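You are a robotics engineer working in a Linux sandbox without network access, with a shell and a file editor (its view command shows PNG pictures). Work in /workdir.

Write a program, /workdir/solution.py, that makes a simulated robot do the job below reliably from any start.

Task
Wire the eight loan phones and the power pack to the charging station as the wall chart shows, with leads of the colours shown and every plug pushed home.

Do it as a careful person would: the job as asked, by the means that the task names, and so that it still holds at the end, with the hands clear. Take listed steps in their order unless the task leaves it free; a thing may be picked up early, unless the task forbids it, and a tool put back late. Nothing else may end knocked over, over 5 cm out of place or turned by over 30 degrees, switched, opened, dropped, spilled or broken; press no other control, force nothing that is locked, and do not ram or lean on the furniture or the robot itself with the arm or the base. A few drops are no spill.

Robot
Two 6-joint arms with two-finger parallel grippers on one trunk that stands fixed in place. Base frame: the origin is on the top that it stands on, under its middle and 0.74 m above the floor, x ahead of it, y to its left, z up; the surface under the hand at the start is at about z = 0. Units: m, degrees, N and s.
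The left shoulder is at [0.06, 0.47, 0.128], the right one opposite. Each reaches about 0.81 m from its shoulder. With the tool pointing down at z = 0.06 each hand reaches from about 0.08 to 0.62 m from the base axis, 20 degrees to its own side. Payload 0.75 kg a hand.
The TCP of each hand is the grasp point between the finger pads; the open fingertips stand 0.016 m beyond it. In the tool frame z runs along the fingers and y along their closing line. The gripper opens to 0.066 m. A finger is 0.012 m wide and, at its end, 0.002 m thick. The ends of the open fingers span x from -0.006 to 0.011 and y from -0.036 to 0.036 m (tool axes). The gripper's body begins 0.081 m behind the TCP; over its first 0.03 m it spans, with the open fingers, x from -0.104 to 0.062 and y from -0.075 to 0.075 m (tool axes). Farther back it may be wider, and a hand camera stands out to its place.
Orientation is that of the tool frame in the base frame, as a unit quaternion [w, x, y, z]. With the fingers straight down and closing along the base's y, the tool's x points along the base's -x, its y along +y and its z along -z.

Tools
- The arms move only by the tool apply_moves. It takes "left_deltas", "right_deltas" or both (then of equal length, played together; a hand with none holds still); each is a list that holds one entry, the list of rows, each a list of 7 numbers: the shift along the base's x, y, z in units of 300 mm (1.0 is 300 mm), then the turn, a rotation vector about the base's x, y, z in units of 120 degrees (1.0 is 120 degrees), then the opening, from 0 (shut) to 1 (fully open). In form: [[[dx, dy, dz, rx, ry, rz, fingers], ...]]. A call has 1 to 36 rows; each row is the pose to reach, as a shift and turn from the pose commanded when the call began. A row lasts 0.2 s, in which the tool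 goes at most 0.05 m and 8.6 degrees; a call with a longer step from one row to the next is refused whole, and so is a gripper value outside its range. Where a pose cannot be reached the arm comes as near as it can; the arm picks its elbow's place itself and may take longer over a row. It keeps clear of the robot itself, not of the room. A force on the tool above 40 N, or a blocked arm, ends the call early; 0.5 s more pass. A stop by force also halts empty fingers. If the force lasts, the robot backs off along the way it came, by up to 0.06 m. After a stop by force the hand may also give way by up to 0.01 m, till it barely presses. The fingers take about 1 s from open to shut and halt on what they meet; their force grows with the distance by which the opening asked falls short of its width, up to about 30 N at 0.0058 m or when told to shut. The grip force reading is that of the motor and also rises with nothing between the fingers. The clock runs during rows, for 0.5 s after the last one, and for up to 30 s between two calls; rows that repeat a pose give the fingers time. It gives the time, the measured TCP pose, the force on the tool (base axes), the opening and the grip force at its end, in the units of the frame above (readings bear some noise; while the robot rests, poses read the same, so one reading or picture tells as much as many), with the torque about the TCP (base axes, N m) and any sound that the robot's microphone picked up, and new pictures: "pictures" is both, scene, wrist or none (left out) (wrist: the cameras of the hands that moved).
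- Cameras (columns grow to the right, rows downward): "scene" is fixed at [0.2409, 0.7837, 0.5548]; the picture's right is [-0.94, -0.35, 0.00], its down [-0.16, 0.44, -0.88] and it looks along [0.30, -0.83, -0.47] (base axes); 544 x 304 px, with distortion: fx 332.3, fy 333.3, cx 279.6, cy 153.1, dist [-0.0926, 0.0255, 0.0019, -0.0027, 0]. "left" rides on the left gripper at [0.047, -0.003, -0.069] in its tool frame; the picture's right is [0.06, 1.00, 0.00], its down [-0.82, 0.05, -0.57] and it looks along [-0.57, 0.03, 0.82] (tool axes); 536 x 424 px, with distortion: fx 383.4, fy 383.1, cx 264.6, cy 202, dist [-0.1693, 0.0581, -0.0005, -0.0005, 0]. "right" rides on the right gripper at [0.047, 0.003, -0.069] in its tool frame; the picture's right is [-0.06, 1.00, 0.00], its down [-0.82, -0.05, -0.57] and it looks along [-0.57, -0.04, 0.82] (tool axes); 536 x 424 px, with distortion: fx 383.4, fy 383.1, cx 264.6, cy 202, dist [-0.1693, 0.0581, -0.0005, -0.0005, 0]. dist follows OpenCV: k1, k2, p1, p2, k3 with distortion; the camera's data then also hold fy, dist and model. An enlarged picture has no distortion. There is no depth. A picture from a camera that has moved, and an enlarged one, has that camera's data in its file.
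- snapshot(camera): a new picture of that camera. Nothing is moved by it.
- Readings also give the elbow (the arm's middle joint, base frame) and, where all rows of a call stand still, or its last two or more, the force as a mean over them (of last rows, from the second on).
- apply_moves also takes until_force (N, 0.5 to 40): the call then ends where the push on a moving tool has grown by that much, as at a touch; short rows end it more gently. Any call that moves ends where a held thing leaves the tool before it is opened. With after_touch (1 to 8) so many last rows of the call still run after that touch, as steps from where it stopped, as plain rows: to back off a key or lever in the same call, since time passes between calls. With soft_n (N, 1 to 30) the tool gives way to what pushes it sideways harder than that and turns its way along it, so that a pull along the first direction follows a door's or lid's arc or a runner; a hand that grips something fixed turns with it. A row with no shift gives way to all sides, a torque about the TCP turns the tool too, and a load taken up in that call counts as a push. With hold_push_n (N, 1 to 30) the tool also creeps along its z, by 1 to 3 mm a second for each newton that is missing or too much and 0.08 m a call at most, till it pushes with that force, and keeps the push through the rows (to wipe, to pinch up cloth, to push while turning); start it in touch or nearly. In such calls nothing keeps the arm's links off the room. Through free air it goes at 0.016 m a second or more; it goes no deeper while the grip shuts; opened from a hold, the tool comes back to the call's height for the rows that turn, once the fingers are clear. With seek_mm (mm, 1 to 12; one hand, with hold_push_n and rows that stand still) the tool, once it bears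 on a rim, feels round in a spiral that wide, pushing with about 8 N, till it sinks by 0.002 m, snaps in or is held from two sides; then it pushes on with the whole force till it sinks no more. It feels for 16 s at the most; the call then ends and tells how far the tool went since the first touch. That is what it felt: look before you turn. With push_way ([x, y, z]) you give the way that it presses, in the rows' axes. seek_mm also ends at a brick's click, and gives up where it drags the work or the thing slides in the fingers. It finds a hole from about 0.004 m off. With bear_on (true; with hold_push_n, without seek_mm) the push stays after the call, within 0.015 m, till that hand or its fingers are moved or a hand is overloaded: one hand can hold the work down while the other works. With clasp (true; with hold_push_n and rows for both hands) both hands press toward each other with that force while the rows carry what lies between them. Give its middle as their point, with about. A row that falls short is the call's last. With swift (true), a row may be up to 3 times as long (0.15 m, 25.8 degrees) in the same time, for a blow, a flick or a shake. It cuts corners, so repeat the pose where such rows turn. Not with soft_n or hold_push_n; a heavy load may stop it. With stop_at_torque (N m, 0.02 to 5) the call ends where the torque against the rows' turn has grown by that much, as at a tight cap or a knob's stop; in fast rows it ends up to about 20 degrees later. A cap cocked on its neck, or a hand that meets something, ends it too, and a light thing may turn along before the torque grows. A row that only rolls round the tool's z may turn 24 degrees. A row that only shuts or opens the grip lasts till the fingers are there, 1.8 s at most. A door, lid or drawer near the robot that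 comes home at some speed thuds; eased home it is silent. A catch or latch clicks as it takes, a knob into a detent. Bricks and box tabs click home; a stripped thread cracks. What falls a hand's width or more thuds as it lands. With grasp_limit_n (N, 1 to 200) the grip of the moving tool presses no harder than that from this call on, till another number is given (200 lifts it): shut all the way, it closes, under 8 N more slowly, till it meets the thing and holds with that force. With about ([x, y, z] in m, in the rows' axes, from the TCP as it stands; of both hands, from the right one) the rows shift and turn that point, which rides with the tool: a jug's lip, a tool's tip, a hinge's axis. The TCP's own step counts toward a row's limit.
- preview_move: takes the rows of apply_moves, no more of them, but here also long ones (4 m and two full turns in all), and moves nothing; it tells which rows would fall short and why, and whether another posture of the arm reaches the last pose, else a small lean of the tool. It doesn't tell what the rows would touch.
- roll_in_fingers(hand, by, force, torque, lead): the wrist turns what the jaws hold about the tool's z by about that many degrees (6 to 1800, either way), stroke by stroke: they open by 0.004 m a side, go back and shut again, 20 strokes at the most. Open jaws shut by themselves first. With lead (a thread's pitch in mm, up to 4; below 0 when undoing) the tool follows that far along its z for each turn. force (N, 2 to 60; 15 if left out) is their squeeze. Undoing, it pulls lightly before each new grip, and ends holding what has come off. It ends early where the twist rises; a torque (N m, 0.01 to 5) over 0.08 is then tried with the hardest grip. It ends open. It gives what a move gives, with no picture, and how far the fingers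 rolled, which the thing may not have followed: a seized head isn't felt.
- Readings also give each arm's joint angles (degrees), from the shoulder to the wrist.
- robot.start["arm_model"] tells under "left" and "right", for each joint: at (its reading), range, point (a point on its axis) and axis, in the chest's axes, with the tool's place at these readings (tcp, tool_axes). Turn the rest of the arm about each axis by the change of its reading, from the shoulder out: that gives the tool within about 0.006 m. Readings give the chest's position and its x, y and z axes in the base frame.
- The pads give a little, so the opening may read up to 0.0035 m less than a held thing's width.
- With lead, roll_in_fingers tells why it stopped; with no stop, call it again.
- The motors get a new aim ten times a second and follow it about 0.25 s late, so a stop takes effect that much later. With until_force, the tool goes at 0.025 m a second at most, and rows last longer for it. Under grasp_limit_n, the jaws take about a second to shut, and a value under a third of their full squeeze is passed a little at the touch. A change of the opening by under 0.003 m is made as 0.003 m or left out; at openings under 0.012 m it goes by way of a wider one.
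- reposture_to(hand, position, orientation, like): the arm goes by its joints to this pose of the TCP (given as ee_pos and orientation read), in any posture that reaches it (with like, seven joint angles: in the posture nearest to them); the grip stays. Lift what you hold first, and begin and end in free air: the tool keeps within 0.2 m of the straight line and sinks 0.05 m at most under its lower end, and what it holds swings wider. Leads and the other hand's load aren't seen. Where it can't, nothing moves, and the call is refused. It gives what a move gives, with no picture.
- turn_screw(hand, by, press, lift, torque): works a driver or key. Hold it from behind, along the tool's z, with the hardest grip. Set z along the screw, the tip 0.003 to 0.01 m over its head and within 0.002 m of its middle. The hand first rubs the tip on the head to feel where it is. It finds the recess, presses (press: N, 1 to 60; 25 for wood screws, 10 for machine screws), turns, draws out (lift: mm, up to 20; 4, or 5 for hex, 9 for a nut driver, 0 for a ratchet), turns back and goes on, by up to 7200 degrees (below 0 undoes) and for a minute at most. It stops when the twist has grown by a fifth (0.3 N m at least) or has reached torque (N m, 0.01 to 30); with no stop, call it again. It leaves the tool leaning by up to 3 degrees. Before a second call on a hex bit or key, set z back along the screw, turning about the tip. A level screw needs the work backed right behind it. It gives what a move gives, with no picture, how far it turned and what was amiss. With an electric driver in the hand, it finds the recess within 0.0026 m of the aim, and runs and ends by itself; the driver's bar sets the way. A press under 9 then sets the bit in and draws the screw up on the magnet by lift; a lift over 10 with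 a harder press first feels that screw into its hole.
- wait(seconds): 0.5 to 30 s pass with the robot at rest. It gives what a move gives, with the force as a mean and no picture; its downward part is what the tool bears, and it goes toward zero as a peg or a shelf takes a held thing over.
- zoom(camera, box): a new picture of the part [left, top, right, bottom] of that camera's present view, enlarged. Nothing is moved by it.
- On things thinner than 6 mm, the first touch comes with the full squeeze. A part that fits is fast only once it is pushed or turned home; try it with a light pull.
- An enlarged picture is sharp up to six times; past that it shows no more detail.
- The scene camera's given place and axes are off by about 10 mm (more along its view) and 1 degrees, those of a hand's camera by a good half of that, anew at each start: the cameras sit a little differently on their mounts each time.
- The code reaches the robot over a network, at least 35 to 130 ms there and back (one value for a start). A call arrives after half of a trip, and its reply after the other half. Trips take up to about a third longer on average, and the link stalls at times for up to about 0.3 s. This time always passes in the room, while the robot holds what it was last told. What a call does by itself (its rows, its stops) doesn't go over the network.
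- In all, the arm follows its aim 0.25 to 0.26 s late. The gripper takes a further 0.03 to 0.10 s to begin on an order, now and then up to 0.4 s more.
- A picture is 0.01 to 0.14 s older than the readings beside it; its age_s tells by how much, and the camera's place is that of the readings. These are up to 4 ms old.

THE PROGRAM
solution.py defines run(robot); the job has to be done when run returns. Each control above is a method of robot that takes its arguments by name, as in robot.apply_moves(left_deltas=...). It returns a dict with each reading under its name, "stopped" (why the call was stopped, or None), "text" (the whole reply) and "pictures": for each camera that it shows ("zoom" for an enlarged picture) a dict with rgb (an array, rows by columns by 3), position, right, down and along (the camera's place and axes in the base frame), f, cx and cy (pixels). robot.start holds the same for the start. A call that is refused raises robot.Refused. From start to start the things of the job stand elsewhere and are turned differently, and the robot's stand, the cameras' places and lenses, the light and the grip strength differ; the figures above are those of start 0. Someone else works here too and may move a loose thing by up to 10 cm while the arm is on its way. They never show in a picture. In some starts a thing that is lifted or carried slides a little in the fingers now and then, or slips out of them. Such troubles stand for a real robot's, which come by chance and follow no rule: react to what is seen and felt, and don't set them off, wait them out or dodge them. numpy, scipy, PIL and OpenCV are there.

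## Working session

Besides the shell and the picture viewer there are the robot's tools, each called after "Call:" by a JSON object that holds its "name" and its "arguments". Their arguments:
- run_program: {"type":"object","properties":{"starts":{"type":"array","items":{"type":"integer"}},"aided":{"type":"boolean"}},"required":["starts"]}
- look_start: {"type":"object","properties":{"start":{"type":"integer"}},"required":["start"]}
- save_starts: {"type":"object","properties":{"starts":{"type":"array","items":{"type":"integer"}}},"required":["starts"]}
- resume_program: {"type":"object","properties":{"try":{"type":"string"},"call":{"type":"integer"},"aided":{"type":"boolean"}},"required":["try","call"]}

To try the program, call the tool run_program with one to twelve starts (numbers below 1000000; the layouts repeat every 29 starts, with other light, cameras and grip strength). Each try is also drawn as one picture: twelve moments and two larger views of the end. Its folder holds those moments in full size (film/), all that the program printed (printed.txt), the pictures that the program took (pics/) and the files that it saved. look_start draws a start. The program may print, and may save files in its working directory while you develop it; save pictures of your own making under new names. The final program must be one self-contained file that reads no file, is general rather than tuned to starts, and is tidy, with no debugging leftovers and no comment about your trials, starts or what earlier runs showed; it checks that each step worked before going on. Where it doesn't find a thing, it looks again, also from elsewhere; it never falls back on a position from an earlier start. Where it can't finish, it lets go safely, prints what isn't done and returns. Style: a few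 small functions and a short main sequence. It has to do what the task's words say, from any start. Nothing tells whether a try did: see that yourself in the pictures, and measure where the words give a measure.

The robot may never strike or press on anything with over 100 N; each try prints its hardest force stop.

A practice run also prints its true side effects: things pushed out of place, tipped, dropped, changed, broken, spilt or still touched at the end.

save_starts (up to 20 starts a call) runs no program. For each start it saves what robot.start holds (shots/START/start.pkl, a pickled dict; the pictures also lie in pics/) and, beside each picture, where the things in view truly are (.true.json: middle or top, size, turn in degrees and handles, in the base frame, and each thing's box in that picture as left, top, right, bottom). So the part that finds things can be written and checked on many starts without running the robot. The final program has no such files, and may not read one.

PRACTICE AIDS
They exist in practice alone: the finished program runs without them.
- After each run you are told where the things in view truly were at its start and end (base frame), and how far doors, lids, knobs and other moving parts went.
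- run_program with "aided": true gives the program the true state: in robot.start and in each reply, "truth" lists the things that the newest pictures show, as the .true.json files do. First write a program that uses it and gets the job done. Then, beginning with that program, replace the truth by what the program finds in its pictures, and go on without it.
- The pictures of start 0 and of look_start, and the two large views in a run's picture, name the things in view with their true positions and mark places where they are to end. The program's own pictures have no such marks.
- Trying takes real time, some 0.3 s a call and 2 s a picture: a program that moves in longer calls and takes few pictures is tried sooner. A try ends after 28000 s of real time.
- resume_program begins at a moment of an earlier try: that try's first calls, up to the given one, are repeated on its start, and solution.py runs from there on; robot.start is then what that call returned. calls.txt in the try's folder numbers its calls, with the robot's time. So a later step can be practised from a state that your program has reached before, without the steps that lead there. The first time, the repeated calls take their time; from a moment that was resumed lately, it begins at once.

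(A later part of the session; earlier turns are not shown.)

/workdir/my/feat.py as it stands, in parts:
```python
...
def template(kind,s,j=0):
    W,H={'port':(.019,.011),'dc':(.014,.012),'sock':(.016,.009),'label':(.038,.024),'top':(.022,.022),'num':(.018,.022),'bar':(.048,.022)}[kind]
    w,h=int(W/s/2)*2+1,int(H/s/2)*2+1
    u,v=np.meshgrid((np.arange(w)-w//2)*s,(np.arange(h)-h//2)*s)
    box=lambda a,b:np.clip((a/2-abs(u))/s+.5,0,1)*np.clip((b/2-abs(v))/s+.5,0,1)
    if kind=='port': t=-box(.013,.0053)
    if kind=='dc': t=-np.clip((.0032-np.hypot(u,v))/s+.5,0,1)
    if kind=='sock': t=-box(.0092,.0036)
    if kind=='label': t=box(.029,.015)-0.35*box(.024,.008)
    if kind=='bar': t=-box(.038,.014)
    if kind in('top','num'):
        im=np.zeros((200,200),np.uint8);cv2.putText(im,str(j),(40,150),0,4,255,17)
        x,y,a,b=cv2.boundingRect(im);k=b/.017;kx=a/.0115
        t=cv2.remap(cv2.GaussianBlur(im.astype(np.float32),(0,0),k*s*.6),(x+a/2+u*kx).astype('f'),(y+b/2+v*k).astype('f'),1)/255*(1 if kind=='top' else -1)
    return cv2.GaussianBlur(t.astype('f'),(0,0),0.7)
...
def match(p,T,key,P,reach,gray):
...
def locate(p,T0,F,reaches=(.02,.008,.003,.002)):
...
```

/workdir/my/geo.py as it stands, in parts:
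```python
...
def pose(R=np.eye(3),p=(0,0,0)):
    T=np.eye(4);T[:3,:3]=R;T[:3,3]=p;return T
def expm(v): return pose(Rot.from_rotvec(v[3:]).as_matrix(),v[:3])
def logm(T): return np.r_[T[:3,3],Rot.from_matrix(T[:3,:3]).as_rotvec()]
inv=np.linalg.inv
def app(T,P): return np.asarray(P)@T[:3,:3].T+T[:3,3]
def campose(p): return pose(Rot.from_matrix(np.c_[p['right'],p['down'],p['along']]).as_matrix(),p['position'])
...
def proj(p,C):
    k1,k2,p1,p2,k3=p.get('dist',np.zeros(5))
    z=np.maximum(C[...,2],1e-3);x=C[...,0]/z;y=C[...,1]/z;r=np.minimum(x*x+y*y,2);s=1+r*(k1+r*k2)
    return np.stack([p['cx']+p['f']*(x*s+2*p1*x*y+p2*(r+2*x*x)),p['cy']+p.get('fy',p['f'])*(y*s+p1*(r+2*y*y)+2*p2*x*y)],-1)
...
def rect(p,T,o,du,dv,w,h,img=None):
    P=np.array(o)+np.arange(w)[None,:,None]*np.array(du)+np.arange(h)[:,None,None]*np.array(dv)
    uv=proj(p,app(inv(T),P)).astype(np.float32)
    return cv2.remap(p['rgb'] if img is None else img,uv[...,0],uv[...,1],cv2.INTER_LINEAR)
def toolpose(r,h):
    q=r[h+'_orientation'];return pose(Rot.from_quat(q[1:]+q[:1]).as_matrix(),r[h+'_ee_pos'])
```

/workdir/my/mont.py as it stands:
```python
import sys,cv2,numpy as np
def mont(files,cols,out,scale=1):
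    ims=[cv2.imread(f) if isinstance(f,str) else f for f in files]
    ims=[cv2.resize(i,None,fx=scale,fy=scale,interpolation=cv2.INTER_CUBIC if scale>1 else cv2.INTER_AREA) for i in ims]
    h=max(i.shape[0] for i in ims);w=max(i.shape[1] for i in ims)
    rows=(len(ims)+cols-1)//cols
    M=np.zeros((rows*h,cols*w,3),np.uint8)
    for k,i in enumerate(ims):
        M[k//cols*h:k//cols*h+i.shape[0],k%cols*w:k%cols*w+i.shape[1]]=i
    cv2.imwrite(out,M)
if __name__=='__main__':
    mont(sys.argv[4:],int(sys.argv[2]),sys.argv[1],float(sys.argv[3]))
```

```bash
cd /workdir; cat > my/kin.py <<'E'
import sys;sys.path.insert(0,'/workdir/my')
from geo import *
class Kin:
    def __init__(s,st,h):
        m=st['arm_model'][h];k=[0,1,3,4,5,6]
        s.C=pose(np.array(st['chest axes']).T,st['chest position'])
        s.at=np.radians(m['at'])[k];s.pt=np.array(m['point'])[k];s.ax=np.array(m['axis'])[k];s.ax/=np.linalg.norm(s.ax,axis=1)[:,None]
        s.T0=pose(Rot.from_matrix(np.array(m['tool_axes']).T).as_matrix(),m['tcp'])
    def fk(s,q,full=False):
        T=s.C;P=[];A=[]
        for R,p,a in zip(Rot.from_rotvec(s.ax*(q-s.at)[:,None]).as_matrix(),s.pt,s.ax):
            P.append(T[:3,:3]@p+T[:3,3]);A.append(T[:3,:3]@a);T=T@pose(R,p-R@p)
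        T=T@s.T0
        if not full: return T
        P=np.array(P);A=np.array(A)
        return T,np.vstack([np.cross(A,T[:3,3]-P).T,A.T]),P,A
    def grav(s,q):
        T,J,P,A=s.fk(q,True)
        ms=[(1,.8,P[1]*.3+P[2]*.7),(2,.35,(P[2]+P[3])/2),(3,.4,(P[3]+P[4])/2),(4,.12,(P[4]+P[5])/2),(5,.6,app(T,(-.012,0,-.1)))]
        return np.array([sum(np.cross(c-P[j],(0,0,-9.81*m))@A[j] for l,m,c in ms if l>=j) for j in range(6)])
def Q(r,h): return np.radians(np.delete(r[h+'_joint angles'],2))
E
cat > my/fit1.py <<'E'
import sys;sys.path.insert(0,'/workdir/my')
from kin import *
from feat import *
F,O=pickle.load(open('my/ba1.pkl','rb'));ALL={}
for s in(0,29,58):
    L=pickle.load(open(f'runs/005_start{s}/log.pkl','rb'))
    for h in('left','right'):
        K=Kin(L[0],h)
        e=np.array([logm(inv(K.fk(Q(r,h)))@toolpose(r,h)) for r in L]);
        Xc=np.array([logm(inv(toolpose(r,h))@campose(r['pictures'][h])) for r in L if h in r.get('pictures',{})])
        if s==0: print('fk err',e.mean(0),e.std(0),'cam',Xc.mean(0),Xc.std(0))
        def model(x,r):
            q=Q(r,h);return inv(expm([x[12],x[13],0,0,0,x[14]]))@K.fk(q+x[:6])@inv(K.fk(q))@campose(r['pictures'][h])@expm(x[6:12])
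        obs={o['i']:(o['T'],o['M']) for o in O if o['s']==s and o['h']==h}
        x=np.r_[np.zeros(12),.437,0,0];x0=x.copy()
        for it in range(2):
            f=lambda x:np.r_[np.concatenate([logm(inv(model(x,L[i]))@T)/[.001,.001,.001,.005,.005,.005] for i,(T,M) in obs.items() if len(M)>=8]),(x-x0)/np.r_[[.05]*6,[.005]*3,[.015]*3,.01,.01,.02]]
            x=least_squares(f,x,loss='soft_l1').x
            if it: break
            for i,r in enumerate(L):
                if h in r.get('pictures',{}):
                    T,M=locate(r['pictures'][h],model(x,r),F,(.008,.003,.002))
                    if len(M)>=5: obs[i]=(T,M)
        print(s,h,len(obs),'dq',np.degrees(x[:6]).round(1),'cam',(x[6:9]*1000).round(1),np.degrees(x[9:12]).round(1),x[12:],'rms',f(x)[:-15].reshape(-1,6).std(0).round(1))
        ALL[s,h]=[(i,T,M,{k:v for k,v in L[i].items()}) for i,(T,M) in sorted(obs.items())]
pickle.dump(ALL,open('my/all.pkl','wb'))
E
python3 my/fit1.py
```

```text
fk err [-0.0002  0.0002 -0.0001 -0.0003  0.0001  0.0001] [0.0003 0.0003 0.0003 0.001  0.0011 0.0012] cam [ 0.0475 -0.0037 -0.0696 -0.4886 -0.4616  1.4593] [0.0002 0.0002 0.0002 0.0009 0.0009 0.0008]
0 left 35 dq [-0.4  0.6 -1.1 -3.   2.6 -0.1] cam [ -7.6 -16.   28. ] [-3.4  0.1  0.2] [ 0.4582 -0.0047 -0.014 ] rms [3.1 2.5 2.  0.7 1.3 1.5]
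fk err [-0.0002  0.0002 -0.0001  0.0001  0.0001  0.0002] [0.0003 0.0002 0.0002 0.0011 0.0009 0.001 ] cam [ 0.047   0.0038 -0.0678 -0.4675 -0.4976  1.5743] [0.0003 0.0002 0.0002 0.0009 0.0011 0.001 ]
0 right 24 dq [ 2.9 -0.9  1.4 -3.8 -1.2 -2.9] cam [ -8.9 -11.8  14.8] [-2.8 -0.1 -0.2] [ 0.4354 -0.0124  0.0032] rms [2.3 3.  2.2 0.4 1.2 1.6]
29 left 29 dq [-0.3  0.5 -1.  -2.9  2.7  0.4] cam [ -2.  -20.4  22.6] [-2.3 -0.  -0. ] [ 0.4579 -0.0047 -0.0135] rms [3.1 2.2 1.9 0.6 1.4 1.5]
29 right 17 dq [ 2.7 -1.3  1.7 -4.1 -1.3 -2.6] cam [ -2.6 -16.3  10.1] [-2.   0.2  0. ] [ 0.4346 -0.015   0.0028] rms [1.9 2.9 2.5 0.7 1.1 1.4]
58 left 35 dq [ 0.3  0.6 -0.8 -3.2  2.1  0.6] cam [  0.9 -12.   18. ] [-2.8 -0.2 -0.3] [ 0.451   0.0002 -0.022 ] rms [3.  2.3 3.3 0.5 0.9 1.4]
58 right 16 dq [ 2.8 -1.3  0.8 -4.  -1.1 -3.3] cam [ -0.4 -16.   17.8] [-2.1 -0.7 -1. ] [ 0.4379 -0.0092  0.0067] rms [1.9 4.1 2.5 1.4 1.1 1.2]
```

```bash
cd /workdir; cat > my/fit2.py <<'E'
import sys;sys.path.insert(0,'/workdir/my')
from kin import *
from feat import *
ALL=pickle.load(open('my/all.pkl','rb'))
np.set_printoptions(precision=1)
S=expm([.443,-.004,0,0,0,0])
for key in[(0,'left'),(0,'right')]:
    h=key[1]
    for i,T,M,r in ALL[key]:
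        if len(M)<8: continue
        C=campose(r['pictures'][h]);D=S@T@inv(C);tp=toolpose(r,h)
        print(key,i,len(M),np.degrees(Q(r,h)),'tcp',tp[:3,3]*1000,'d',((D@tp)[:3,3]-tp[:3,3])*1000,np.degrees(logm(D)[3:]),'F',np.array(r[h+'_ft_force']).round())
E
python3 my/fit2.py
```

```text
(0, 'left') 0 17 [51.4 15.1 68.5  0.  97.  51.4] tcp [328.9 132.5 235.4] d [ -3.    4.2 -30.3] [ 3.7 -4.7  1.2] F [-0.  0. -0.]
(0, 'left') 3 11 [31.2  3.9 96.2 -2.3 71.4 24.2] tcp [410.  267.  172.9] d [ -6.6  -0.7 -23.2] [ 3.6 -3.4  0.6] F [-11.   6.  -5.]
(0, 'left') 5 12 [ 47.5   0.2 116.5 -10.2  54.5  53.7] tcp [324.4 223.6  97.6] d [  4.1   0.9 -24. ] [ 3.6 -4.2  0.2] F [ 10. -10.   1.]
(0, 'left') 6 14 [41.5  9.4 88.5 -0.8 78.2 44.7] tcp [375.1 194.5 173.5] d [ -3.2   3.1 -25.6] [ 3.8 -4.   0.7] F [-12.  10.  -5.]
(0, 'left') 7 9 [ 60.5   8.4 114.5 -18.2  50.8  81.1] tcp [289.5 162.4  60.8] d [ 11.1   3.  -23.2] [ 3.5 -5.1  0.2] F [ 5. -7.  2.]
(0, 'left') 8 11 [51.4 13.  98.8 -7.8 53.7 44.6] tcp [360.6 127.8 103.7] d [  4.8   1.7 -23.2] [ 3.6 -4.5  0.4] F [-10.  12.  -4.]
(0, 'left') 9 15 [ 57.7  19.2  75.6 -11.2  80.2  48.6] tcp [344.5  92.1 171.8] d [  3.5   4.2 -24.7] [ 3.4 -5.   1.1] F [-9. 15. -6.]
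(0, 'left') 10 9 [ 63.3  25.3  88.  -19.6  58.1  72.1] tcp [332.   56.7  66.5] d [ 12.1   4.9 -20.6] [ 3.5 -5.5  0.6] F [ 2. -2.  6.]
(0, 'left') 11 10 [55.6 43.8 47.3 -7.8 86.9 56.7] tcp [397.9  25.1 100.5] d [  5.7   8.7 -20.4] [ 3.6 -4.9  1.2] F [-15.  21.  -4.]
(0, 'left') 12 18 [ 65.8  45.7  30.8 -14.3 105.6  77.7] tcp [324.5  -2.4 171.6] d [  4.8   9.8 -24.4] [ 3.5 -5.1  2.1] F [-12.  26. -10.]
(0, 'left') 13 15 [ 71.4  45.4  55.5 -20.1  82.2  88.7] tcp [296.7 -21.7  51.6] d [ 15.2   9.5 -19.4] [ 3.4 -5.6  1.1] F [  6. -17.   2.]
(0, 'left') 14 11 [ 64.5  57.4  22.4  -9.8 100.7  60.7] tcp [338.5 -37.4  95.1] d [  8.5  11.8 -27.5] [ 4.1 -4.9  1.9] F [-10.  19.  -3.]
(0, 'left') 15 11 [ 64.1  59.1  17.4  -9.2 103.   60.4] tcp [342.2 -38.7 103.3] d [  7.5  11.3 -24.8] [ 3.4 -5.1  2.1] F [-7. 16. -2.]
(0, 'left') 18 10 [ 66.9  45.3  46.6 -23.5  86.5  73.8] tcp [353.  -15.3 103.9] d [ 10.    9.2 -18.2] [ 3.3 -5.6  1.7] F [-11.  25.  -4.]
(0, 'left') 19 9 [ 73.8  33.   89.  -41.6  50.   75.8] tcp [301.7   3.   23.5] d [ 18.6   0.9 -16. ] [ 2.7 -6.4  0.7] F [ 17. -16.  18.]
(0, 'left') 20 9 [ 74.6  29.7  90.9 -29.   57.2  70.9] tcp [265.2  31.9  24.9] d [ 18.5   0.6 -20.2] [ 2.9 -6.   0.5] F [  3. -12.  -4.]
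(0, 'left') 21 13 [ 67.8  25.8  83.3 -21.3  73.   62.6] tcp [300.   66.1  86.5] d [ 12.2   3.6 -21.2] [ 3.2 -5.7  0.7] F [-1.  2. -8.]
(0, 'left') 24 13 [ 53.5  13.2 100.5 -14.6  65.4  44. ] tcp [338.7 170.1  91.8] d [  6.2   1.6 -21.8] [ 3.4 -4.7  0.2] F [ 0. -0. -8.]
(0, 'left') 26 8 [ 50.9   1.7 124.5 -14.3  44.5  56.2] tcp [304.6 223.9  55.1] d [  7.7  -1.1 -21.9] [ 3.6 -3.7  0.1] F [  8. -12.  -2.]
(0, 'left') 27 15 [ 47.9 -11.8 127.5 -20.8  42.7  38.1] tcp [326.9 246.6 126.3] d [  3.4  -4.6 -23.4] [ 3.3 -4.5  0.5] F [  6. -10.   1.]
(0, 'left') 30 14 [ 42.4 -16.6 132.2 -19.4  40.3  29.3] tcp [330.6 281.5 127.3] d [  1.5  -6.1 -23.4] [ 3.3 -4.2  0.4] F [ 9. -8. -3.]
(0, 'right') 0 15 [50.1  6.6 80.2  0.2 93.7 49.9] tcp [ 311.  -169.9  235.9] d [  2.1   3.7 -20.7] [-1.8 -5.9  5.7] F [0. 1. 0.]
(0, 'right') 1 9 [ 57.   27.8  84.6 -15.1  56.4  59.7] tcp [374.6 -65.1  60.4] d [ 2.5  7.1 -8.8] [-2.3 -6.2  7.1] F [ -8. -13.   2.]
(0, 'right') 2 10 [49.  44.7 45.4  0.3 95.  40.7] tcp [410.2 -64.8  99.8] d [  0.8   4.9 -12.9] [-1.6 -5.9  5.9] F [-17. -20.  -5.]
(0, 'right') 3 17 [56.3 24.2 69.8  2.4 87.8 50.1] tcp [314. -74. 157.] d [  2.3   2.7 -19.5] [-1.4 -6.2  6.1] F [12. 18.  4.]
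(0, 'right') 4 12 [ 55.   24.6  88.  -10.1  60.5  52.4] tcp [360.5 -93.3  65. ] d [  4.7   6.8 -10.4] [-2.  -6.   7.1] F [1. 3. 6.]
(0, 'right') 5 13 [ 53.7  17.8  94.7 -13.3  56.8  44.4] tcp [ 366.  -118.4   88. ] d [ 4.   9.1 -9.8] [-2.4 -6.1  7.1] F [10. 14. -1.]
(0, 'right') 6 15 [ 54.1  10.8  91.3 -15.7  71.   67.3] tcp [ 355.7 -148.9  156.7] d [  2.7   6.4 -11.8] [-2.5 -5.9  6.6] F [-0. -2. -8.]
(0, 'right') 9 9 [33.8  3.2 99.3  5.4 78.8 28.5] tcp [ 352.7 -251.7  160.1] d [  6.7   5.1 -18. ] [-2.1 -5.7  6.8] F [-0.  0. -8.]
(0, 'right') 10 8 [ 35.3  -2.4 130.  -10.5  35.4  26.6] tcp [ 353.2 -287.9   57.8] d [10.7 12.7 -8.7] [-3.  -5.1  7.9] F [11.  7. -2.]
(0, 'right') 12 10 [ 24.1 -24.  126.3   3.9  61.3   4.7] tcp [ 312.5 -343.7  171.4] d [  9.4   8.3 -16. ] [-3.7 -5.5  6.5] F [ 8.  5. -1.]
(0, 'right') 24 8 [ 61.9   4.7 110.5 -23.4  63.1  90. ] tcp [ 295.3 -179.   107.8] d [  7.6   7.2 -11.9] [-2.2 -5.6  7.2] F [ 2. -1. -9.]
(0, 'right') 25 17 [ 79.6   8.6 128.8 -41.9  37.2 102.3] tcp [ 202.  -142.6   16.7] d [  9.1   9.5 -14.9] [-1.4 -5.6  8.2] F [-3. -2.  5.]
(0, 'right') 26 12 [ 65.5  14.7 107.9 -27.   49.2  72.7] tcp [ 298.6 -112.8   57.8] d [  6.5   9.1 -11.2] [-2.  -6.   7.6] F [ -7. -12.  -1.]
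(0, 'right') 27 13 [ 76.8  15.4  93.2 -26.8  76.2 106.6] tcp [239.2 -89.4 126.3] d [  4.2   3.2 -14.8] [-1.6 -5.8  6.8] F [ -1. -14.  -3.]
(0, 'right') 29 13 [ 64.   27.2  88.9 -15.8  59.1  72. ] tcp [312.3 -59.9  42.1] d [  5.8   5.2 -11.7] [-1.7 -5.9  7.4] F [ 8. 17. -2.]
(0, 'right') 30 15 [ 75.8  16.8  94.2 -29.3  62.4  95.7] tcp [255.9 -50.5 113.4] d [  2.1   4.5 -13.6] [-1.8 -6.3  6.9] F [ 5. 16. -2.]
```

```bash
cd /workdir; python3 - <<'E'
s=open('my/feat.py').read()
s=s.replace("'bar':(.048,.022)}","'bar':(.048,.022),'volt':(.018,.008),'edge':(.02,.005)}")
s=s.replace("    if kind in('top','num'):","""    if kind=='volt':
        im=np.zeros((200,400),np.uint8);cv2.putText(im,'5',(40,150),0,4,255,12);cv2.putText(im,'V',(150,150),0,4,255,12)
        x,y,a,b=cv2.boundingRect(im);k=b/.0058;kx=a/.0128
        t=-cv2.remap(cv2.GaussianBlur(im.astype(np.float32),(0,0),k*s*.6),(x+a/2+u*kx).astype('f'),(y+b/2+v*k).astype('f'),1)/255
    if kind in('top','num'):""")
open('my/feat.py','w').write(s)
E
cat > my/ba2.py <<'E'
import sys;sys.path.insert(0,'/workdir/my')
from feat import *
from scipy.sparse import lil_matrix
from mont import mont
ALL=pickle.load(open('my/all.pkl','rb'));F,_=pickle.load(open('my/ba1.pkl','rb'))
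for j in range(1,9): F['volt',j]=np.array((0,(5-j)*.066,.005))
O=[]
for (s,h),v in ALL.items():
    for i,T,M,r in v:
        p=r['pictures'][h];gray=p['rgb'].astype('f').mean(2)
        M={k:m[0] for k,P in F.items() if (m:=match(p,T,k,P,.003,gray))}
        if len(M)>=9: O.append(dict(T=T,M=M,p=p,s=s,h=h,i=i,r=r))
keys=list(F);X0=np.array([F[k] for k in keys])
import collections;print(collections.Counter(k[0] for o in O for k in o['M']))
def geom(g):
    X=X0.copy()
    for n,(k,j) in enumerate(keys):
        if k=='sock': X[n]+=(g[0],g[1],g[2])
        if k=='label': X[n]+=(g[3],g[4],g[5])
        if k=='dc': X[n]+=(0,g[6],g[7])
        if k=='volt': X[n]+=(0,g[41],g[42])
        if k=='top': X[n]+=(g[9+j*2-2],g[9+j*2-1],g[8])
        if k=='num': X[n]+=(0,g[25+j*2-2],g[25+j*2-1])
    return X
NG=43
idx=[[keys.index(k) for k in o['M']] for o in O];U=[np.array(list(o['M'].values())) for o in O]
def f(x):
    X=geom(x[:NG])
    return np.concatenate([(proj(o['p'],app(inv(o['T']@expm(x[NG+6*i:NG+6+6*i])),X[idx[i]]))-U[i]).ravel() for i,o in enumerate(O)]+[x[:NG]/.03])
n=NG+6*len(O);x=np.zeros(n);J=lil_matrix((len(f(x)),n));J[:,:NG]=1;r=0
for i in range(len(O)): J[r:r+2*len(idx[i]),NG+6*i:NG+6+6*i]=1;r+=2*len(idx[i])
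from scipy.optimize._numdiff import approx_derivative
for it in range(12):
    r=f(x);Jm=approx_derivative(f,x,sparsity=J,abs_step=1e-6).toarray();w=1/(1+(r/.25)**2);w[-NG:]=1
    x-=np.linalg.solve(Jm.T@(Jm*w[:,None]),Jm.T@(w*r))
print(len(O),np.median(abs(f(x))))
X=geom(x[:NG])
for k,P in zip(keys,X):
    if k[1] in(5,9): print(k,np.round((P-(0,(5-k[1])*.066,0))*1000,2))
for i,o in enumerate(O): o['T']=o['T']@expm(x[NG+6*i:NG+6+6*i])
F=dict(zip(keys,X));pickle.dump((F,O),open('my/ba2.pkl','wb'))
def mosaic(o0,du,dv,w,h):
    st=[]
    for o in O:
        a=rect(o['p'],o['T'],o0,du,dv,w,h).astype('f');a[a.max(2)<5]=np.nan
        m=np.zeros((424,536),np.uint8);cv2.fillPoly(m,[np.array([(0,0),(535,0),(535,110),(390,90),(390,160),(490,423),(50,423),(160,170),(160,100),(0,120)])],1)
        a[rect(o['p'],o['T'],o0,du,dv,w,h,m)==0]=np.nan
        P=np.array(o0)+np.arange(w)[:,None]*np.array(du);a[:,np.linalg.norm(P-o['T'][:3,3],axis=1)>.25]=np.nan;st.append(a)
    return np.nan_to_num(np.nanmedian(st,0)).astype(np.uint8)
s=.0002;y0=0.0
im=np.vstack([mosaic((F['sock',5][0],y0,.075),(0,-s,0),(0,0,-s),1500,200),mosaic((.05,y0,F['top',5][2]),(0,-s,0),(-s,0,0),1500,275),mosaic((0,y0,.045),(0,-s,0),(0,0,-s),1500,250)])
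im[::25,:10]=255;im[:8,::50]=255
cv2.imwrite('my/m.png',im[...,::-1])
E
python3 my/ba2.py 2>&1 | grep -v Warn
```

```text
(no output)
```

View /workdir/my/m.png

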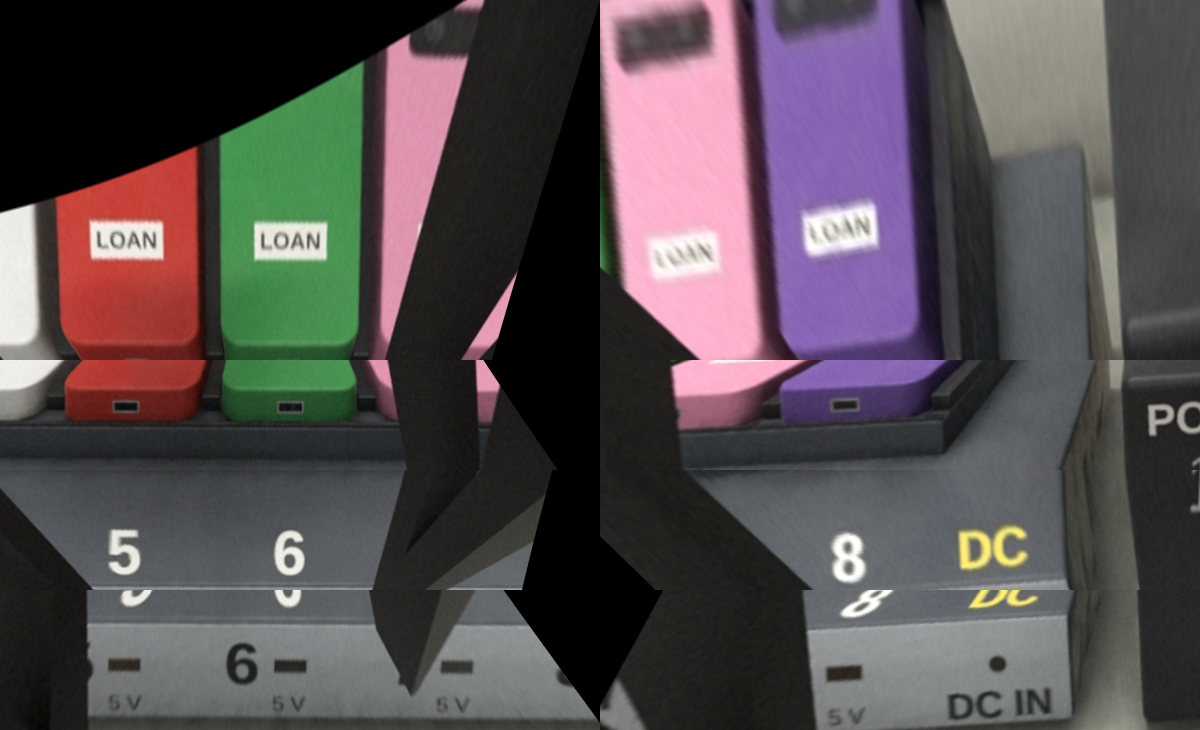

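```bash
cd /workdir; sed -i 's/    for o in O:\n        a=rect//; s/^    st=\[\]$/    st=[];OO=[o for o in O if o["h"]=="right"][:24]/; s/^    for o in O:$/    for o in OO:/' my/ba2.py; python3 -u my/ba2.py 2>&1 | grep -v Warn; echo rc ${PIPESTATUS[0]}
```

```text
Counter({'port': 369, 'volt': 366, 'num': 342, 'top': 307, 'sock': 234, 'label': 202, 'dc': 1})
122 0.059667213521095164
('port', 5) [ 0.  0. 20.]
('num', 5) [ 0.   19.14 20.25]
('top', 5) [13.16  0.39 37.57]
('sock', 5) [48.84 -0.   57.8 ]
('label', 5) [88.17 -0.   64.69]
('dc', 9) [ 0.    9.46 20.12]
('volt', 5) [0.   0.62 2.88]
  return np.nan_to_num(np.nanmedian(st,0)).astype(np.uint8)
rc 0
```

View /workdir/my/m.png

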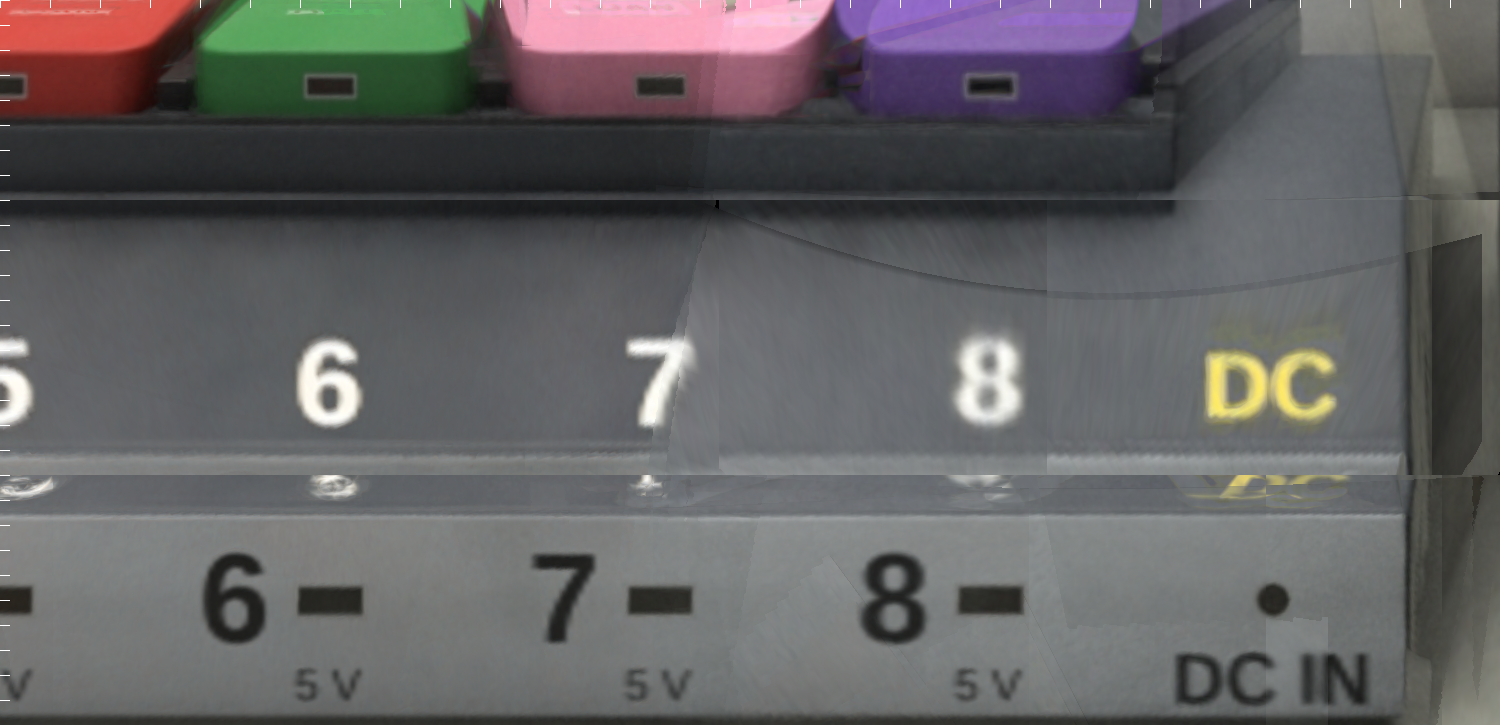

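```bash
cd /workdir; cat > my/fit3.py <<'E'
import sys;sys.path.insert(0,'/workdir/my')
from kin import *
from feat import *
F,O=pickle.load(open('my/ba2.pkl','rb'))
np.set_printoptions(precision=2)
D={}
for s in(0,29,58):
    st=pickle.load(open(f'runs/005_start{s}/log.pkl','rb'))[0]
    for h in('left','right'):
        K=Kin(st,h);d=[]
        for o in O:
            if o['s']==s and o['h']==h and o['r'][h+'_ft_force'][2]<10:
                r=o['r'];q=Q(r,h);T,J,_,_=K.fk(q,True);tau=J.T@np.r_[r[h+'_ft_force'],r[h+'_moment']]
                d.append(dict(q=q,g=K.grav(q),tau=tau,X=inv(T)@campose(o['p']),T=expm([0,0,.003,0,0,0])@o['T'],i=o['i']))
        D[s,h]=(K,d)
pickle.dump(D,open('my/D.pkl','wb'))
E
python3 my/fit3.py
cat > my/fit4.py <<'E'
import sys;sys.path.insert(0,'/workdir/my')
from kin import *
from feat import *
np.set_printoptions(precision=2)
D=pickle.load(open('my/D.pkl','rb'))
for name,(sg,ss,st) in {'off':(1e-6,1e-6,1e-6),'grav':(.01,1e-6,1e-6),'scale':(1e-6,.03,1e-6),'grav+scale':(.01,.03,1e-6),'all':(.01,.03,.003)}.items():
  print(name)
  for s in(0,58):
    sig=np.r_[[.05]*6,[.005]*3,[.015]*3,[sg]*6,[ss]*6,[st]*6]
    def f(x):
        S=expm([.44+x[-3],x[-2],0,0,0,x[-1]]);R=[]
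        for k,h in enumerate(('left','right')):
            K,d=D[s,h];a=x[30*k:30*k+30]*sig
            for o in d:
                T=K.fk(o['q']+a[:6]+a[12:18]*o['g']+a[18:24]*(o['q']-K.at)+a[24:30]*o['tau'])@o['X']@expm(a[6:12])
                R.append(logm(inv(T@expm([0,0,.12,0,0,0]))@S@o['T']@expm([0,0,.12,0,0,0]))/[.0005,.0005,.0005,.002,.002,.002])
        return np.r_[np.ravel(R),x[:60]]
    r=least_squares(f,np.zeros(63),loss='soft_l1',x_scale=np.r_[np.ones(60),.01,.01,.01],max_nfev=12);x=r.x
    print(' ',s,'rms',1.48*np.median(abs(r.fun[:-60].reshape(-1,6)),0),x[-3:]*1000)
    for k in(0,1):
        a=x[30*k:30*k+30]*sig;print('    dq',np.degrees(a[:6]),'cam',a[6:9]*1000,np.degrees(a[9:12]),*[v for v in(np.degrees(a[12:18]),a[18:24]*100,np.degrees(a[24:])) if abs(v).max()>.01])
E
time python3 my/fit4.py
```

```text
off
  0 rms [5.85 3.43 2.77 1.06 0.76 0.69] [ -3.74  -1.63 -11.34]
    dq [ 0.28  0.97 -0.   -2.45  1.8   0.5 ] cam [-1.07 -2.85  7.78] [-0.45  0.14  0.08]
    dq [ 2.21  0.27 -0.   -3.11 -0.56 -2.81] cam [1.29 3.16 6.54] [ 0.41  0.29 -0.14]
  58 rms [4.57 3.39 5.51 0.72 1.39 0.7 ] [ -1.62  -3.52 -14.03]
    dq [ 0.6   0.68  0.07 -2.32  1.96  1.02] cam [-2.61  2.67  5.84] [-0.17  0.06  0.01]
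    dq [ 2.28  1.06 -0.98 -3.14 -0.55 -2.91] cam [0.26 2.73 3.93] [ 0.2   0.26 -0.13]
grav
  0 rms [4.5  2.86 2.57 1.01 0.85 0.87] [  4.84  -9.32 -33.54]
    dq [ 0.99  1.04 -3.12 -2.4   1.92 -0.08] cam [-2.18  3.86 21.25] [-0.27  0.22  0.22] [-0.   -0.06  0.89 -0.47 -1.22  0.08]
    dq [ 1.14  0.19 -1.48 -2.94 -0.92 -2.71] cam [2.37 4.57 6.84] [ 0.2   0.12 -0.16] [ 0.   -0.03  0.64  0.23 -0.21  0.  ]
  58 rms [4.64 3.61 5.9  0.82 1.44 0.79] [ -2.23  -3.38 -12.49]
    dq [ 0.53  0.82 -0.43 -2.28  1.91  1.04] cam [-2.47  1.96  4.75] [-0.19  0.08  0.02] [ 0.   -0.02  0.16 -0.07 -0.12 -0.  ]
    dq [ 2.28  1.05 -1.14 -3.13 -0.59 -2.98] cam [0.29 2.57 3.54] [ 0.19  0.27 -0.14] [-0.    0.    0.06 -0.01 -0.04  0.  ]
scale
  0 rms [1.41 1.65 1.03 1.13 1.53 0.93] [  3.49  -5.37 -20.24]
    dq [ 0.42  1.54  0.43 -2.35  0.79  0.19] cam [-1.7   2.93 11.16] [-0.45  0.29  0.22] [-2.69 -3.41 -2.71  0.3  -1.   -1.27]
    dq [ 1.62  0.9   0.79 -3.22 -1.93 -2.77] cam [0.83 6.44 5.03] [ 0.48  0.23 -0.17] [-2.24 -3.03 -2.74  0.14 -1.54 -0.5 ]
  58 rms [1.26 2.39 1.75 0.91 2.03 1.27] [  1.02  -4.8  -18.43]
    dq [ 0.48  1.46  0.29 -2.36  1.15  0.95] cam [-1.75  5.36  4.36] [-0.19  0.08  0.01] [-3.01 -2.7  -2.06 -0.2  -1.04 -1.28]
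    dq [ 1.97  0.65  0.72 -3.34 -1.73 -2.94] cam [3.78 4.5  2.9 ] [ 0.36  0.33 -0.18] [-2.91 -2.59 -2.44 -0.18 -0.74 -0.87]
grav+scale
  0 rms [2.73 2.29 1.43 1.8  1.61 1.34] [-5.19 -0.65 -7.13]
    dq [ 0.27  1.7   0.68 -2.41  0.92  0.85] cam [-0.86 -1.05  2.68] [-0.39  0.22  0.09] [ 0.   -0.08  0.11 -0.03 -0.03 -0.  ] [-1.59 -1.32 -1.57  0.78  0.19 -0.04]
    dq [ 2.07  1.06 -0.26 -2.93 -0.8  -3.21] cam [0.98 2.22 2.81] [ 0.24  0.3  -0.17] [ 0.   -0.05  0.07 -0.01  0.01 -0.  ] [-1.46 -0.98 -1.14  0.34  0.25 -0.15]
  58 rms [1.73 2.24 3.43 0.99 1.68 1.42] [-3.38 -2.29 -9.83]
    dq [ 0.44  1.53  0.56 -2.1   1.38  1.25] cam [-1.66  1.69  2.17] [-0.28  0.21  0.06] [-0.   -0.1   0.05 -0.02 -0.07 -0.  ] [-2.77 -1.31 -1.6   0.43 -0.57 -0.92]
    dq [ 2.35  1.52 -0.3  -3.08 -1.   -3.09] cam [1.72 2.52 2.1 ] [ 0.15  0.28 -0.19] [ 0.   -0.08  0.   -0.01  0.    0.  ] [-1.97 -1.21 -1.64  0.13 -0.05 -0.25]
all
  0 rms [1.51 1.79 1.18 1.04 1.7  0.9 ] [  1.63  -2.83 -16.49]
    dq [ 0.15  3.01  0.52 -2.31  0.68  0.19] cam [-1.68  0.46  8.53] [-0.44  0.3   0.23] [ 0.   -0.29  0.12 -0.03 -0.07  0.01] [-2.76 -1.5  -3.15  0.58 -0.94 -1.42] [ 0.05  0.04 -0.01  0.   -0.01 -0.  ]
    dq [ 1.88  1.59 -0.02 -3.19 -1.8  -2.74] cam [0.96 6.31 4.89] [ 0.46  0.21 -0.19] [-0.   -0.12  0.16  0.02  0.01  0.  ] [-2.28 -1.68 -2.3   0.1  -1.35 -0.57] [ 0.01  0.03 -0.02  0.01  0.04 -0.  ]
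  58 rms [1.68 2.13 3.05 0.91 1.66 1.2 ] [-3.49 -2.21 -9.67]
    dq [ 0.47  1.53  0.59 -2.1   1.41  1.29] cam [-1.62  1.69  2.23] [-0.28  0.21  0.06] [ 0.   -0.11  0.05 -0.02 -0.06 -0.  ] [-2.67 -1.31 -1.63  0.39 -0.53 -0.9 ] [ 0.05  0.01  0.   -0.   -0.02  0.  ]
    dq [ 2.35  1.53 -0.31 -3.09 -0.99 -3.1 ] cam [1.78 2.51 2.16] [ 0.15  0.28 -0.19] [ 0.   -0.08  0.   -0.01  0.    0.  ] [-1.96 -1.18 -1.63  0.15 -0.04 -0.26] [-0.   -0.01  0.   -0.    0.   -0.  ]
real	0m57.562s
user	1m7.059s
sys	0m0.080s
```

```bash
cd /workdir; python3 - <<'E'
s=open('my/fit4.py').read()
s=s.replace("S=expm([.44+x[-3],x[-2],0,0,0,x[-1]])","S=expm([.44+x[-3],x[-2],x[-4],0,0,x[-1]])").replace("@S@o['T']@","@S@pose(o['T'][:3,:3],o['T'][:3,3]*(68/66+x[-5]))@")
s=s.replace("r=least_squares(f,np.zeros(63),loss='soft_l1',x_scale=np.r_[np.ones(60),.01,.01,.01],max_nfev=12)","r=least_squares(f,np.zeros(65),method='lm',x_scale=np.r_[np.ones(60),.01,.01,.01,.01,.01],max_nfev=400)").replace("x[:60]]","x[:60],x[-4]/.001]")
s=s.replace("'grav+scale':(.01,.03,1e-6),'all':(.01,.03,.003)","'tau':(.01,1e-6,.003)").replace("in(0,58)","in(0,29,58)")
open('my/fit4.py','w').write(s)
E
time python3 my/fit4.py
```

```text
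offTraceback (most recent call last):
  File "/workdir/my/fit4.py", line 19, in <module>
    print(' ',s,'rms',1.48*np.median(abs(r.fun[:-60].reshape(-1,6)),0),x[-3:]*1000)
                                         ~~~~~~~~~~~~~~~~~~~^^^^^^
ValueError: cannot reshape array of size 241 into shape (6)

real	0m3.133s
user	0m3.285s
sys	0m0.044s
```

```bash
cd /workdir; sed -i 's/r.fun\[:-60\]/r.fun[:-61]/; s/x\[-3:\]\*1000/x[-5:]*1000/' my/fit4.py; time python3 my/fit4.py
```

```text
off
  0 rms [0.62 1.43 0.81 1.01 1.22 0.79] [  2.     0.54   4.57  -3.62 -16.79]
    dq [ 0.22  0.68  0.02 -2.56  1.86  0.05] cam [0.46 1.42 8.3 ] [-0.25  0.19  0.04]
    dq [ 1.69  0.49 -0.24 -3.28 -0.68 -2.99] cam [-2.37  6.06  1.44] [ 0.59  0.27 -0.09]
  29 rms [0.76 1.59 0.99 0.94 1.07 1.03] [  2.41   0.23   5.01  -4.1  -18.44]
    dq [ 0.35  0.71  0.06 -2.58  1.88  0.41] cam [ 6.52 -2.44  3.22] [ 0.88  0.05 -0.25]
    dq [ 1.58  0.69 -0.42 -3.25 -0.71 -2.7 ] cam [ 4.65  5.07 -4.28] [ 1.01  0.55 -0.03]
  58 rms [1.05 1.45 0.68 0.62 1.09 0.96] [  2.25   0.06   4.17  -2.9  -17.4 ]
    dq [ 0.28  0.67  0.02 -2.54  1.88  0.48] cam [-0.16  5.29  2.06] [ 0.02  0.03 -0.13]
    dq [ 1.9   0.45 -0.13 -3.22 -0.74 -3.07] cam [ 1.91  5.9  -1.03] [ 0.18  0.33 -0.  ]
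grav
  0 rms [0.7  1.27 0.89 1.1  0.97 0.79] [  1.8    0.69   4.18  -3.42 -16.55]
    dq [ 0.27  0.42  0.29 -2.62  1.89  0.12] cam [0.33 1.26 8.53] [-0.18  0.18  0.03] [ 0.    0.02 -0.05  0.04 -0.1   0.09]
    dq [ 1.71  0.51 -0.51 -3.3  -0.65 -3.  ] cam [-2.13  6.22  1.24] [ 0.53  0.3  -0.07] [ 0.   -0.    0.09  0.37  0.01  0.07]
  29 rms [0.82 1.74 0.89 0.89 1.05 0.49] [  1.06  -0.06   4.23  -4.99 -20.63]
    dq [ 0.46  0.81 -0.02 -2.56  1.89  0.39] cam [ 6.37 -2.5   3.67] [ 0.87  0.05 -0.26] [ 0.   -0.01  0.01 -0.03 -0.06  0.1 ]
    dq [ 1.51  0.63 -1.45 -3.14 -0.91 -2.66] cam [ 4.84  4.68 -4.92] [ 0.94  0.45 -0.06] [ 0.   -0.01  0.39 -0.14 -0.44  0.08]
  58 rms [1.01 1.15 0.51 0.72 1.11 0.9 ] [  2.31   0.15   4.27  -3.72 -18.16]
    dq [ 0.27  0.9   0.2  -2.53  1.89  0.42] cam [-0.5   5.44  1.69] [ 0.03  0.03 -0.14] [ 0.   -0.02 -0.09 -0.08 -0.15 -0.01]
    dq [ 1.85  0.16  0.24 -3.3  -0.67 -3.06] cam [ 2.04  5.81 -0.98] [0.21 0.37 0.02] [ 0.    0.03 -0.07  0.21 -0.35  0.02]
scale
  0 rms [0.81 1.38 0.95 1.03 0.7  0.87] [  5.43  -0.01   4.14  -3.23 -16.07]
    dq [ 0.23  0.42  0.16 -2.63  2.09  0.16] cam [0.26 0.92 8.55] [-0.23  0.12  0.04] [ 0.49  0.63  0.41 -0.29  0.58  0.16]
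    dq [ 1.67  0.38 -0.14 -3.29 -0.5  -3.11] cam [-1.83  5.77  1.43] [ 0.48  0.35 -0.02] [ 0.69  0.18  0.11 -0.51  0.18  0.4 ]
  29 rms [0.89 1.7  0.78 1.03 0.85 0.52] [  4.96  -0.28   4.15  -5.22 -20.21]
    dq [ 0.47  0.74 -0.12 -2.62  2.16  0.45] cam [ 6.35 -2.59  3.32] [ 0.86  0.   -0.26] [ 0.23  0.43  0.48 -0.3   0.61 -0.08]
    dq [ 1.39  0.34  0.09 -2.99 -0.65 -2.75] cam [ 5.44  4.42 -4.67] [ 0.78  0.52 -0.1 ] [ 1.    0.26 -0.05  0.23  0.57  0.34]
  58 rms [0.69 1.14 0.72 0.46 0.6  0.74] [  4.76  -0.3    4.78  -3.07 -17.71]
    dq [ 0.27  0.79 -0.3  -2.53  2.18  0.41] cam [0.16 5.69 1.99] [-0.01  0.03 -0.18] [ 0.02  0.38  0.6  -0.1   0.7  -0.09]
    dq [ 1.91  0.46 -0.22 -3.28 -0.52 -3.02] cam [ 1.56  6.24 -1.36] [ 0.19  0.37 -0.01] [-0.22  0.69  0.57 -0.27  0.85 -0.07]
tau
  0 rms [0.66 1.37 0.94 1.1  0.96 0.87] [  1.44   0.39   4.09  -2.96 -16.42]
    dq [ 0.25  0.43 -0.13 -2.61  1.98  0.06] cam [0.54 0.94 8.8 ] [-0.26  0.15 -0.03] [ 0.    0.02  0.07  0.2  -0.1   0.07] [ 0.02  0.05 -0.02 -0.17  0.03 -0.01]
    dq [ 1.74  0.56 -0.49 -3.28 -0.66 -2.99] cam [-1.96  6.08  1.53] [ 0.51  0.28 -0.08] [ 0.   -0.01  0.07  0.36  0.15  0.07] [ 0.02  0.01 -0.01  0.01  0.01 -0.06]
  29 rms [0.72 1.43 0.9  0.77 0.82 0.46] [  0.76  -0.5    4.07  -4.71 -21.03]
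    dq [ 0.48  0.8  -0.44 -2.55  1.91  0.39] cam [ 6.75 -2.77  4.05] [ 0.82  0.02 -0.26] [ 0.   -0.01  0.13  0.08 -0.07  0.07] [ 0.02  0.04 -0.03 -0.07  0.03  0.02]
    dq [ 1.53  0.78 -1.71 -3.12 -0.95 -2.63] cam [ 4.85  4.45 -4.96] [ 0.92  0.43 -0.08] [ 0.   -0.02  0.46 -0.17 -0.24  0.07] [ 0.02 -0.    0.01 -0.08 -0.    0.03]
  58 rms [0.92 1.33 0.64 0.76 1.01 0.89] [  2.4    0.06   4.37  -3.62 -18.17]
    dq [ 0.28  0.9   0.09 -2.54  1.91  0.4 ] cam [-0.46  5.43  1.84] [ 0.03  0.03 -0.17] [ 0.   -0.02 -0.06 -0.06 -0.12 -0.01] [-0.    0.01 -0.01 -0.03  0.01  0.12]
    dq [ 1.84  0.2   0.17 -3.28 -0.67 -3.07] cam [ 2.05  5.85 -0.92] [0.2  0.36 0.02] [ 0.    0.03 -0.06  0.21 -0.5   0.02] [-0.03 -0.02  0.02  0.02 -0.03 -0.  ]
real	0m39.863s
user	0m39.974s
sys	0m0.060s
```

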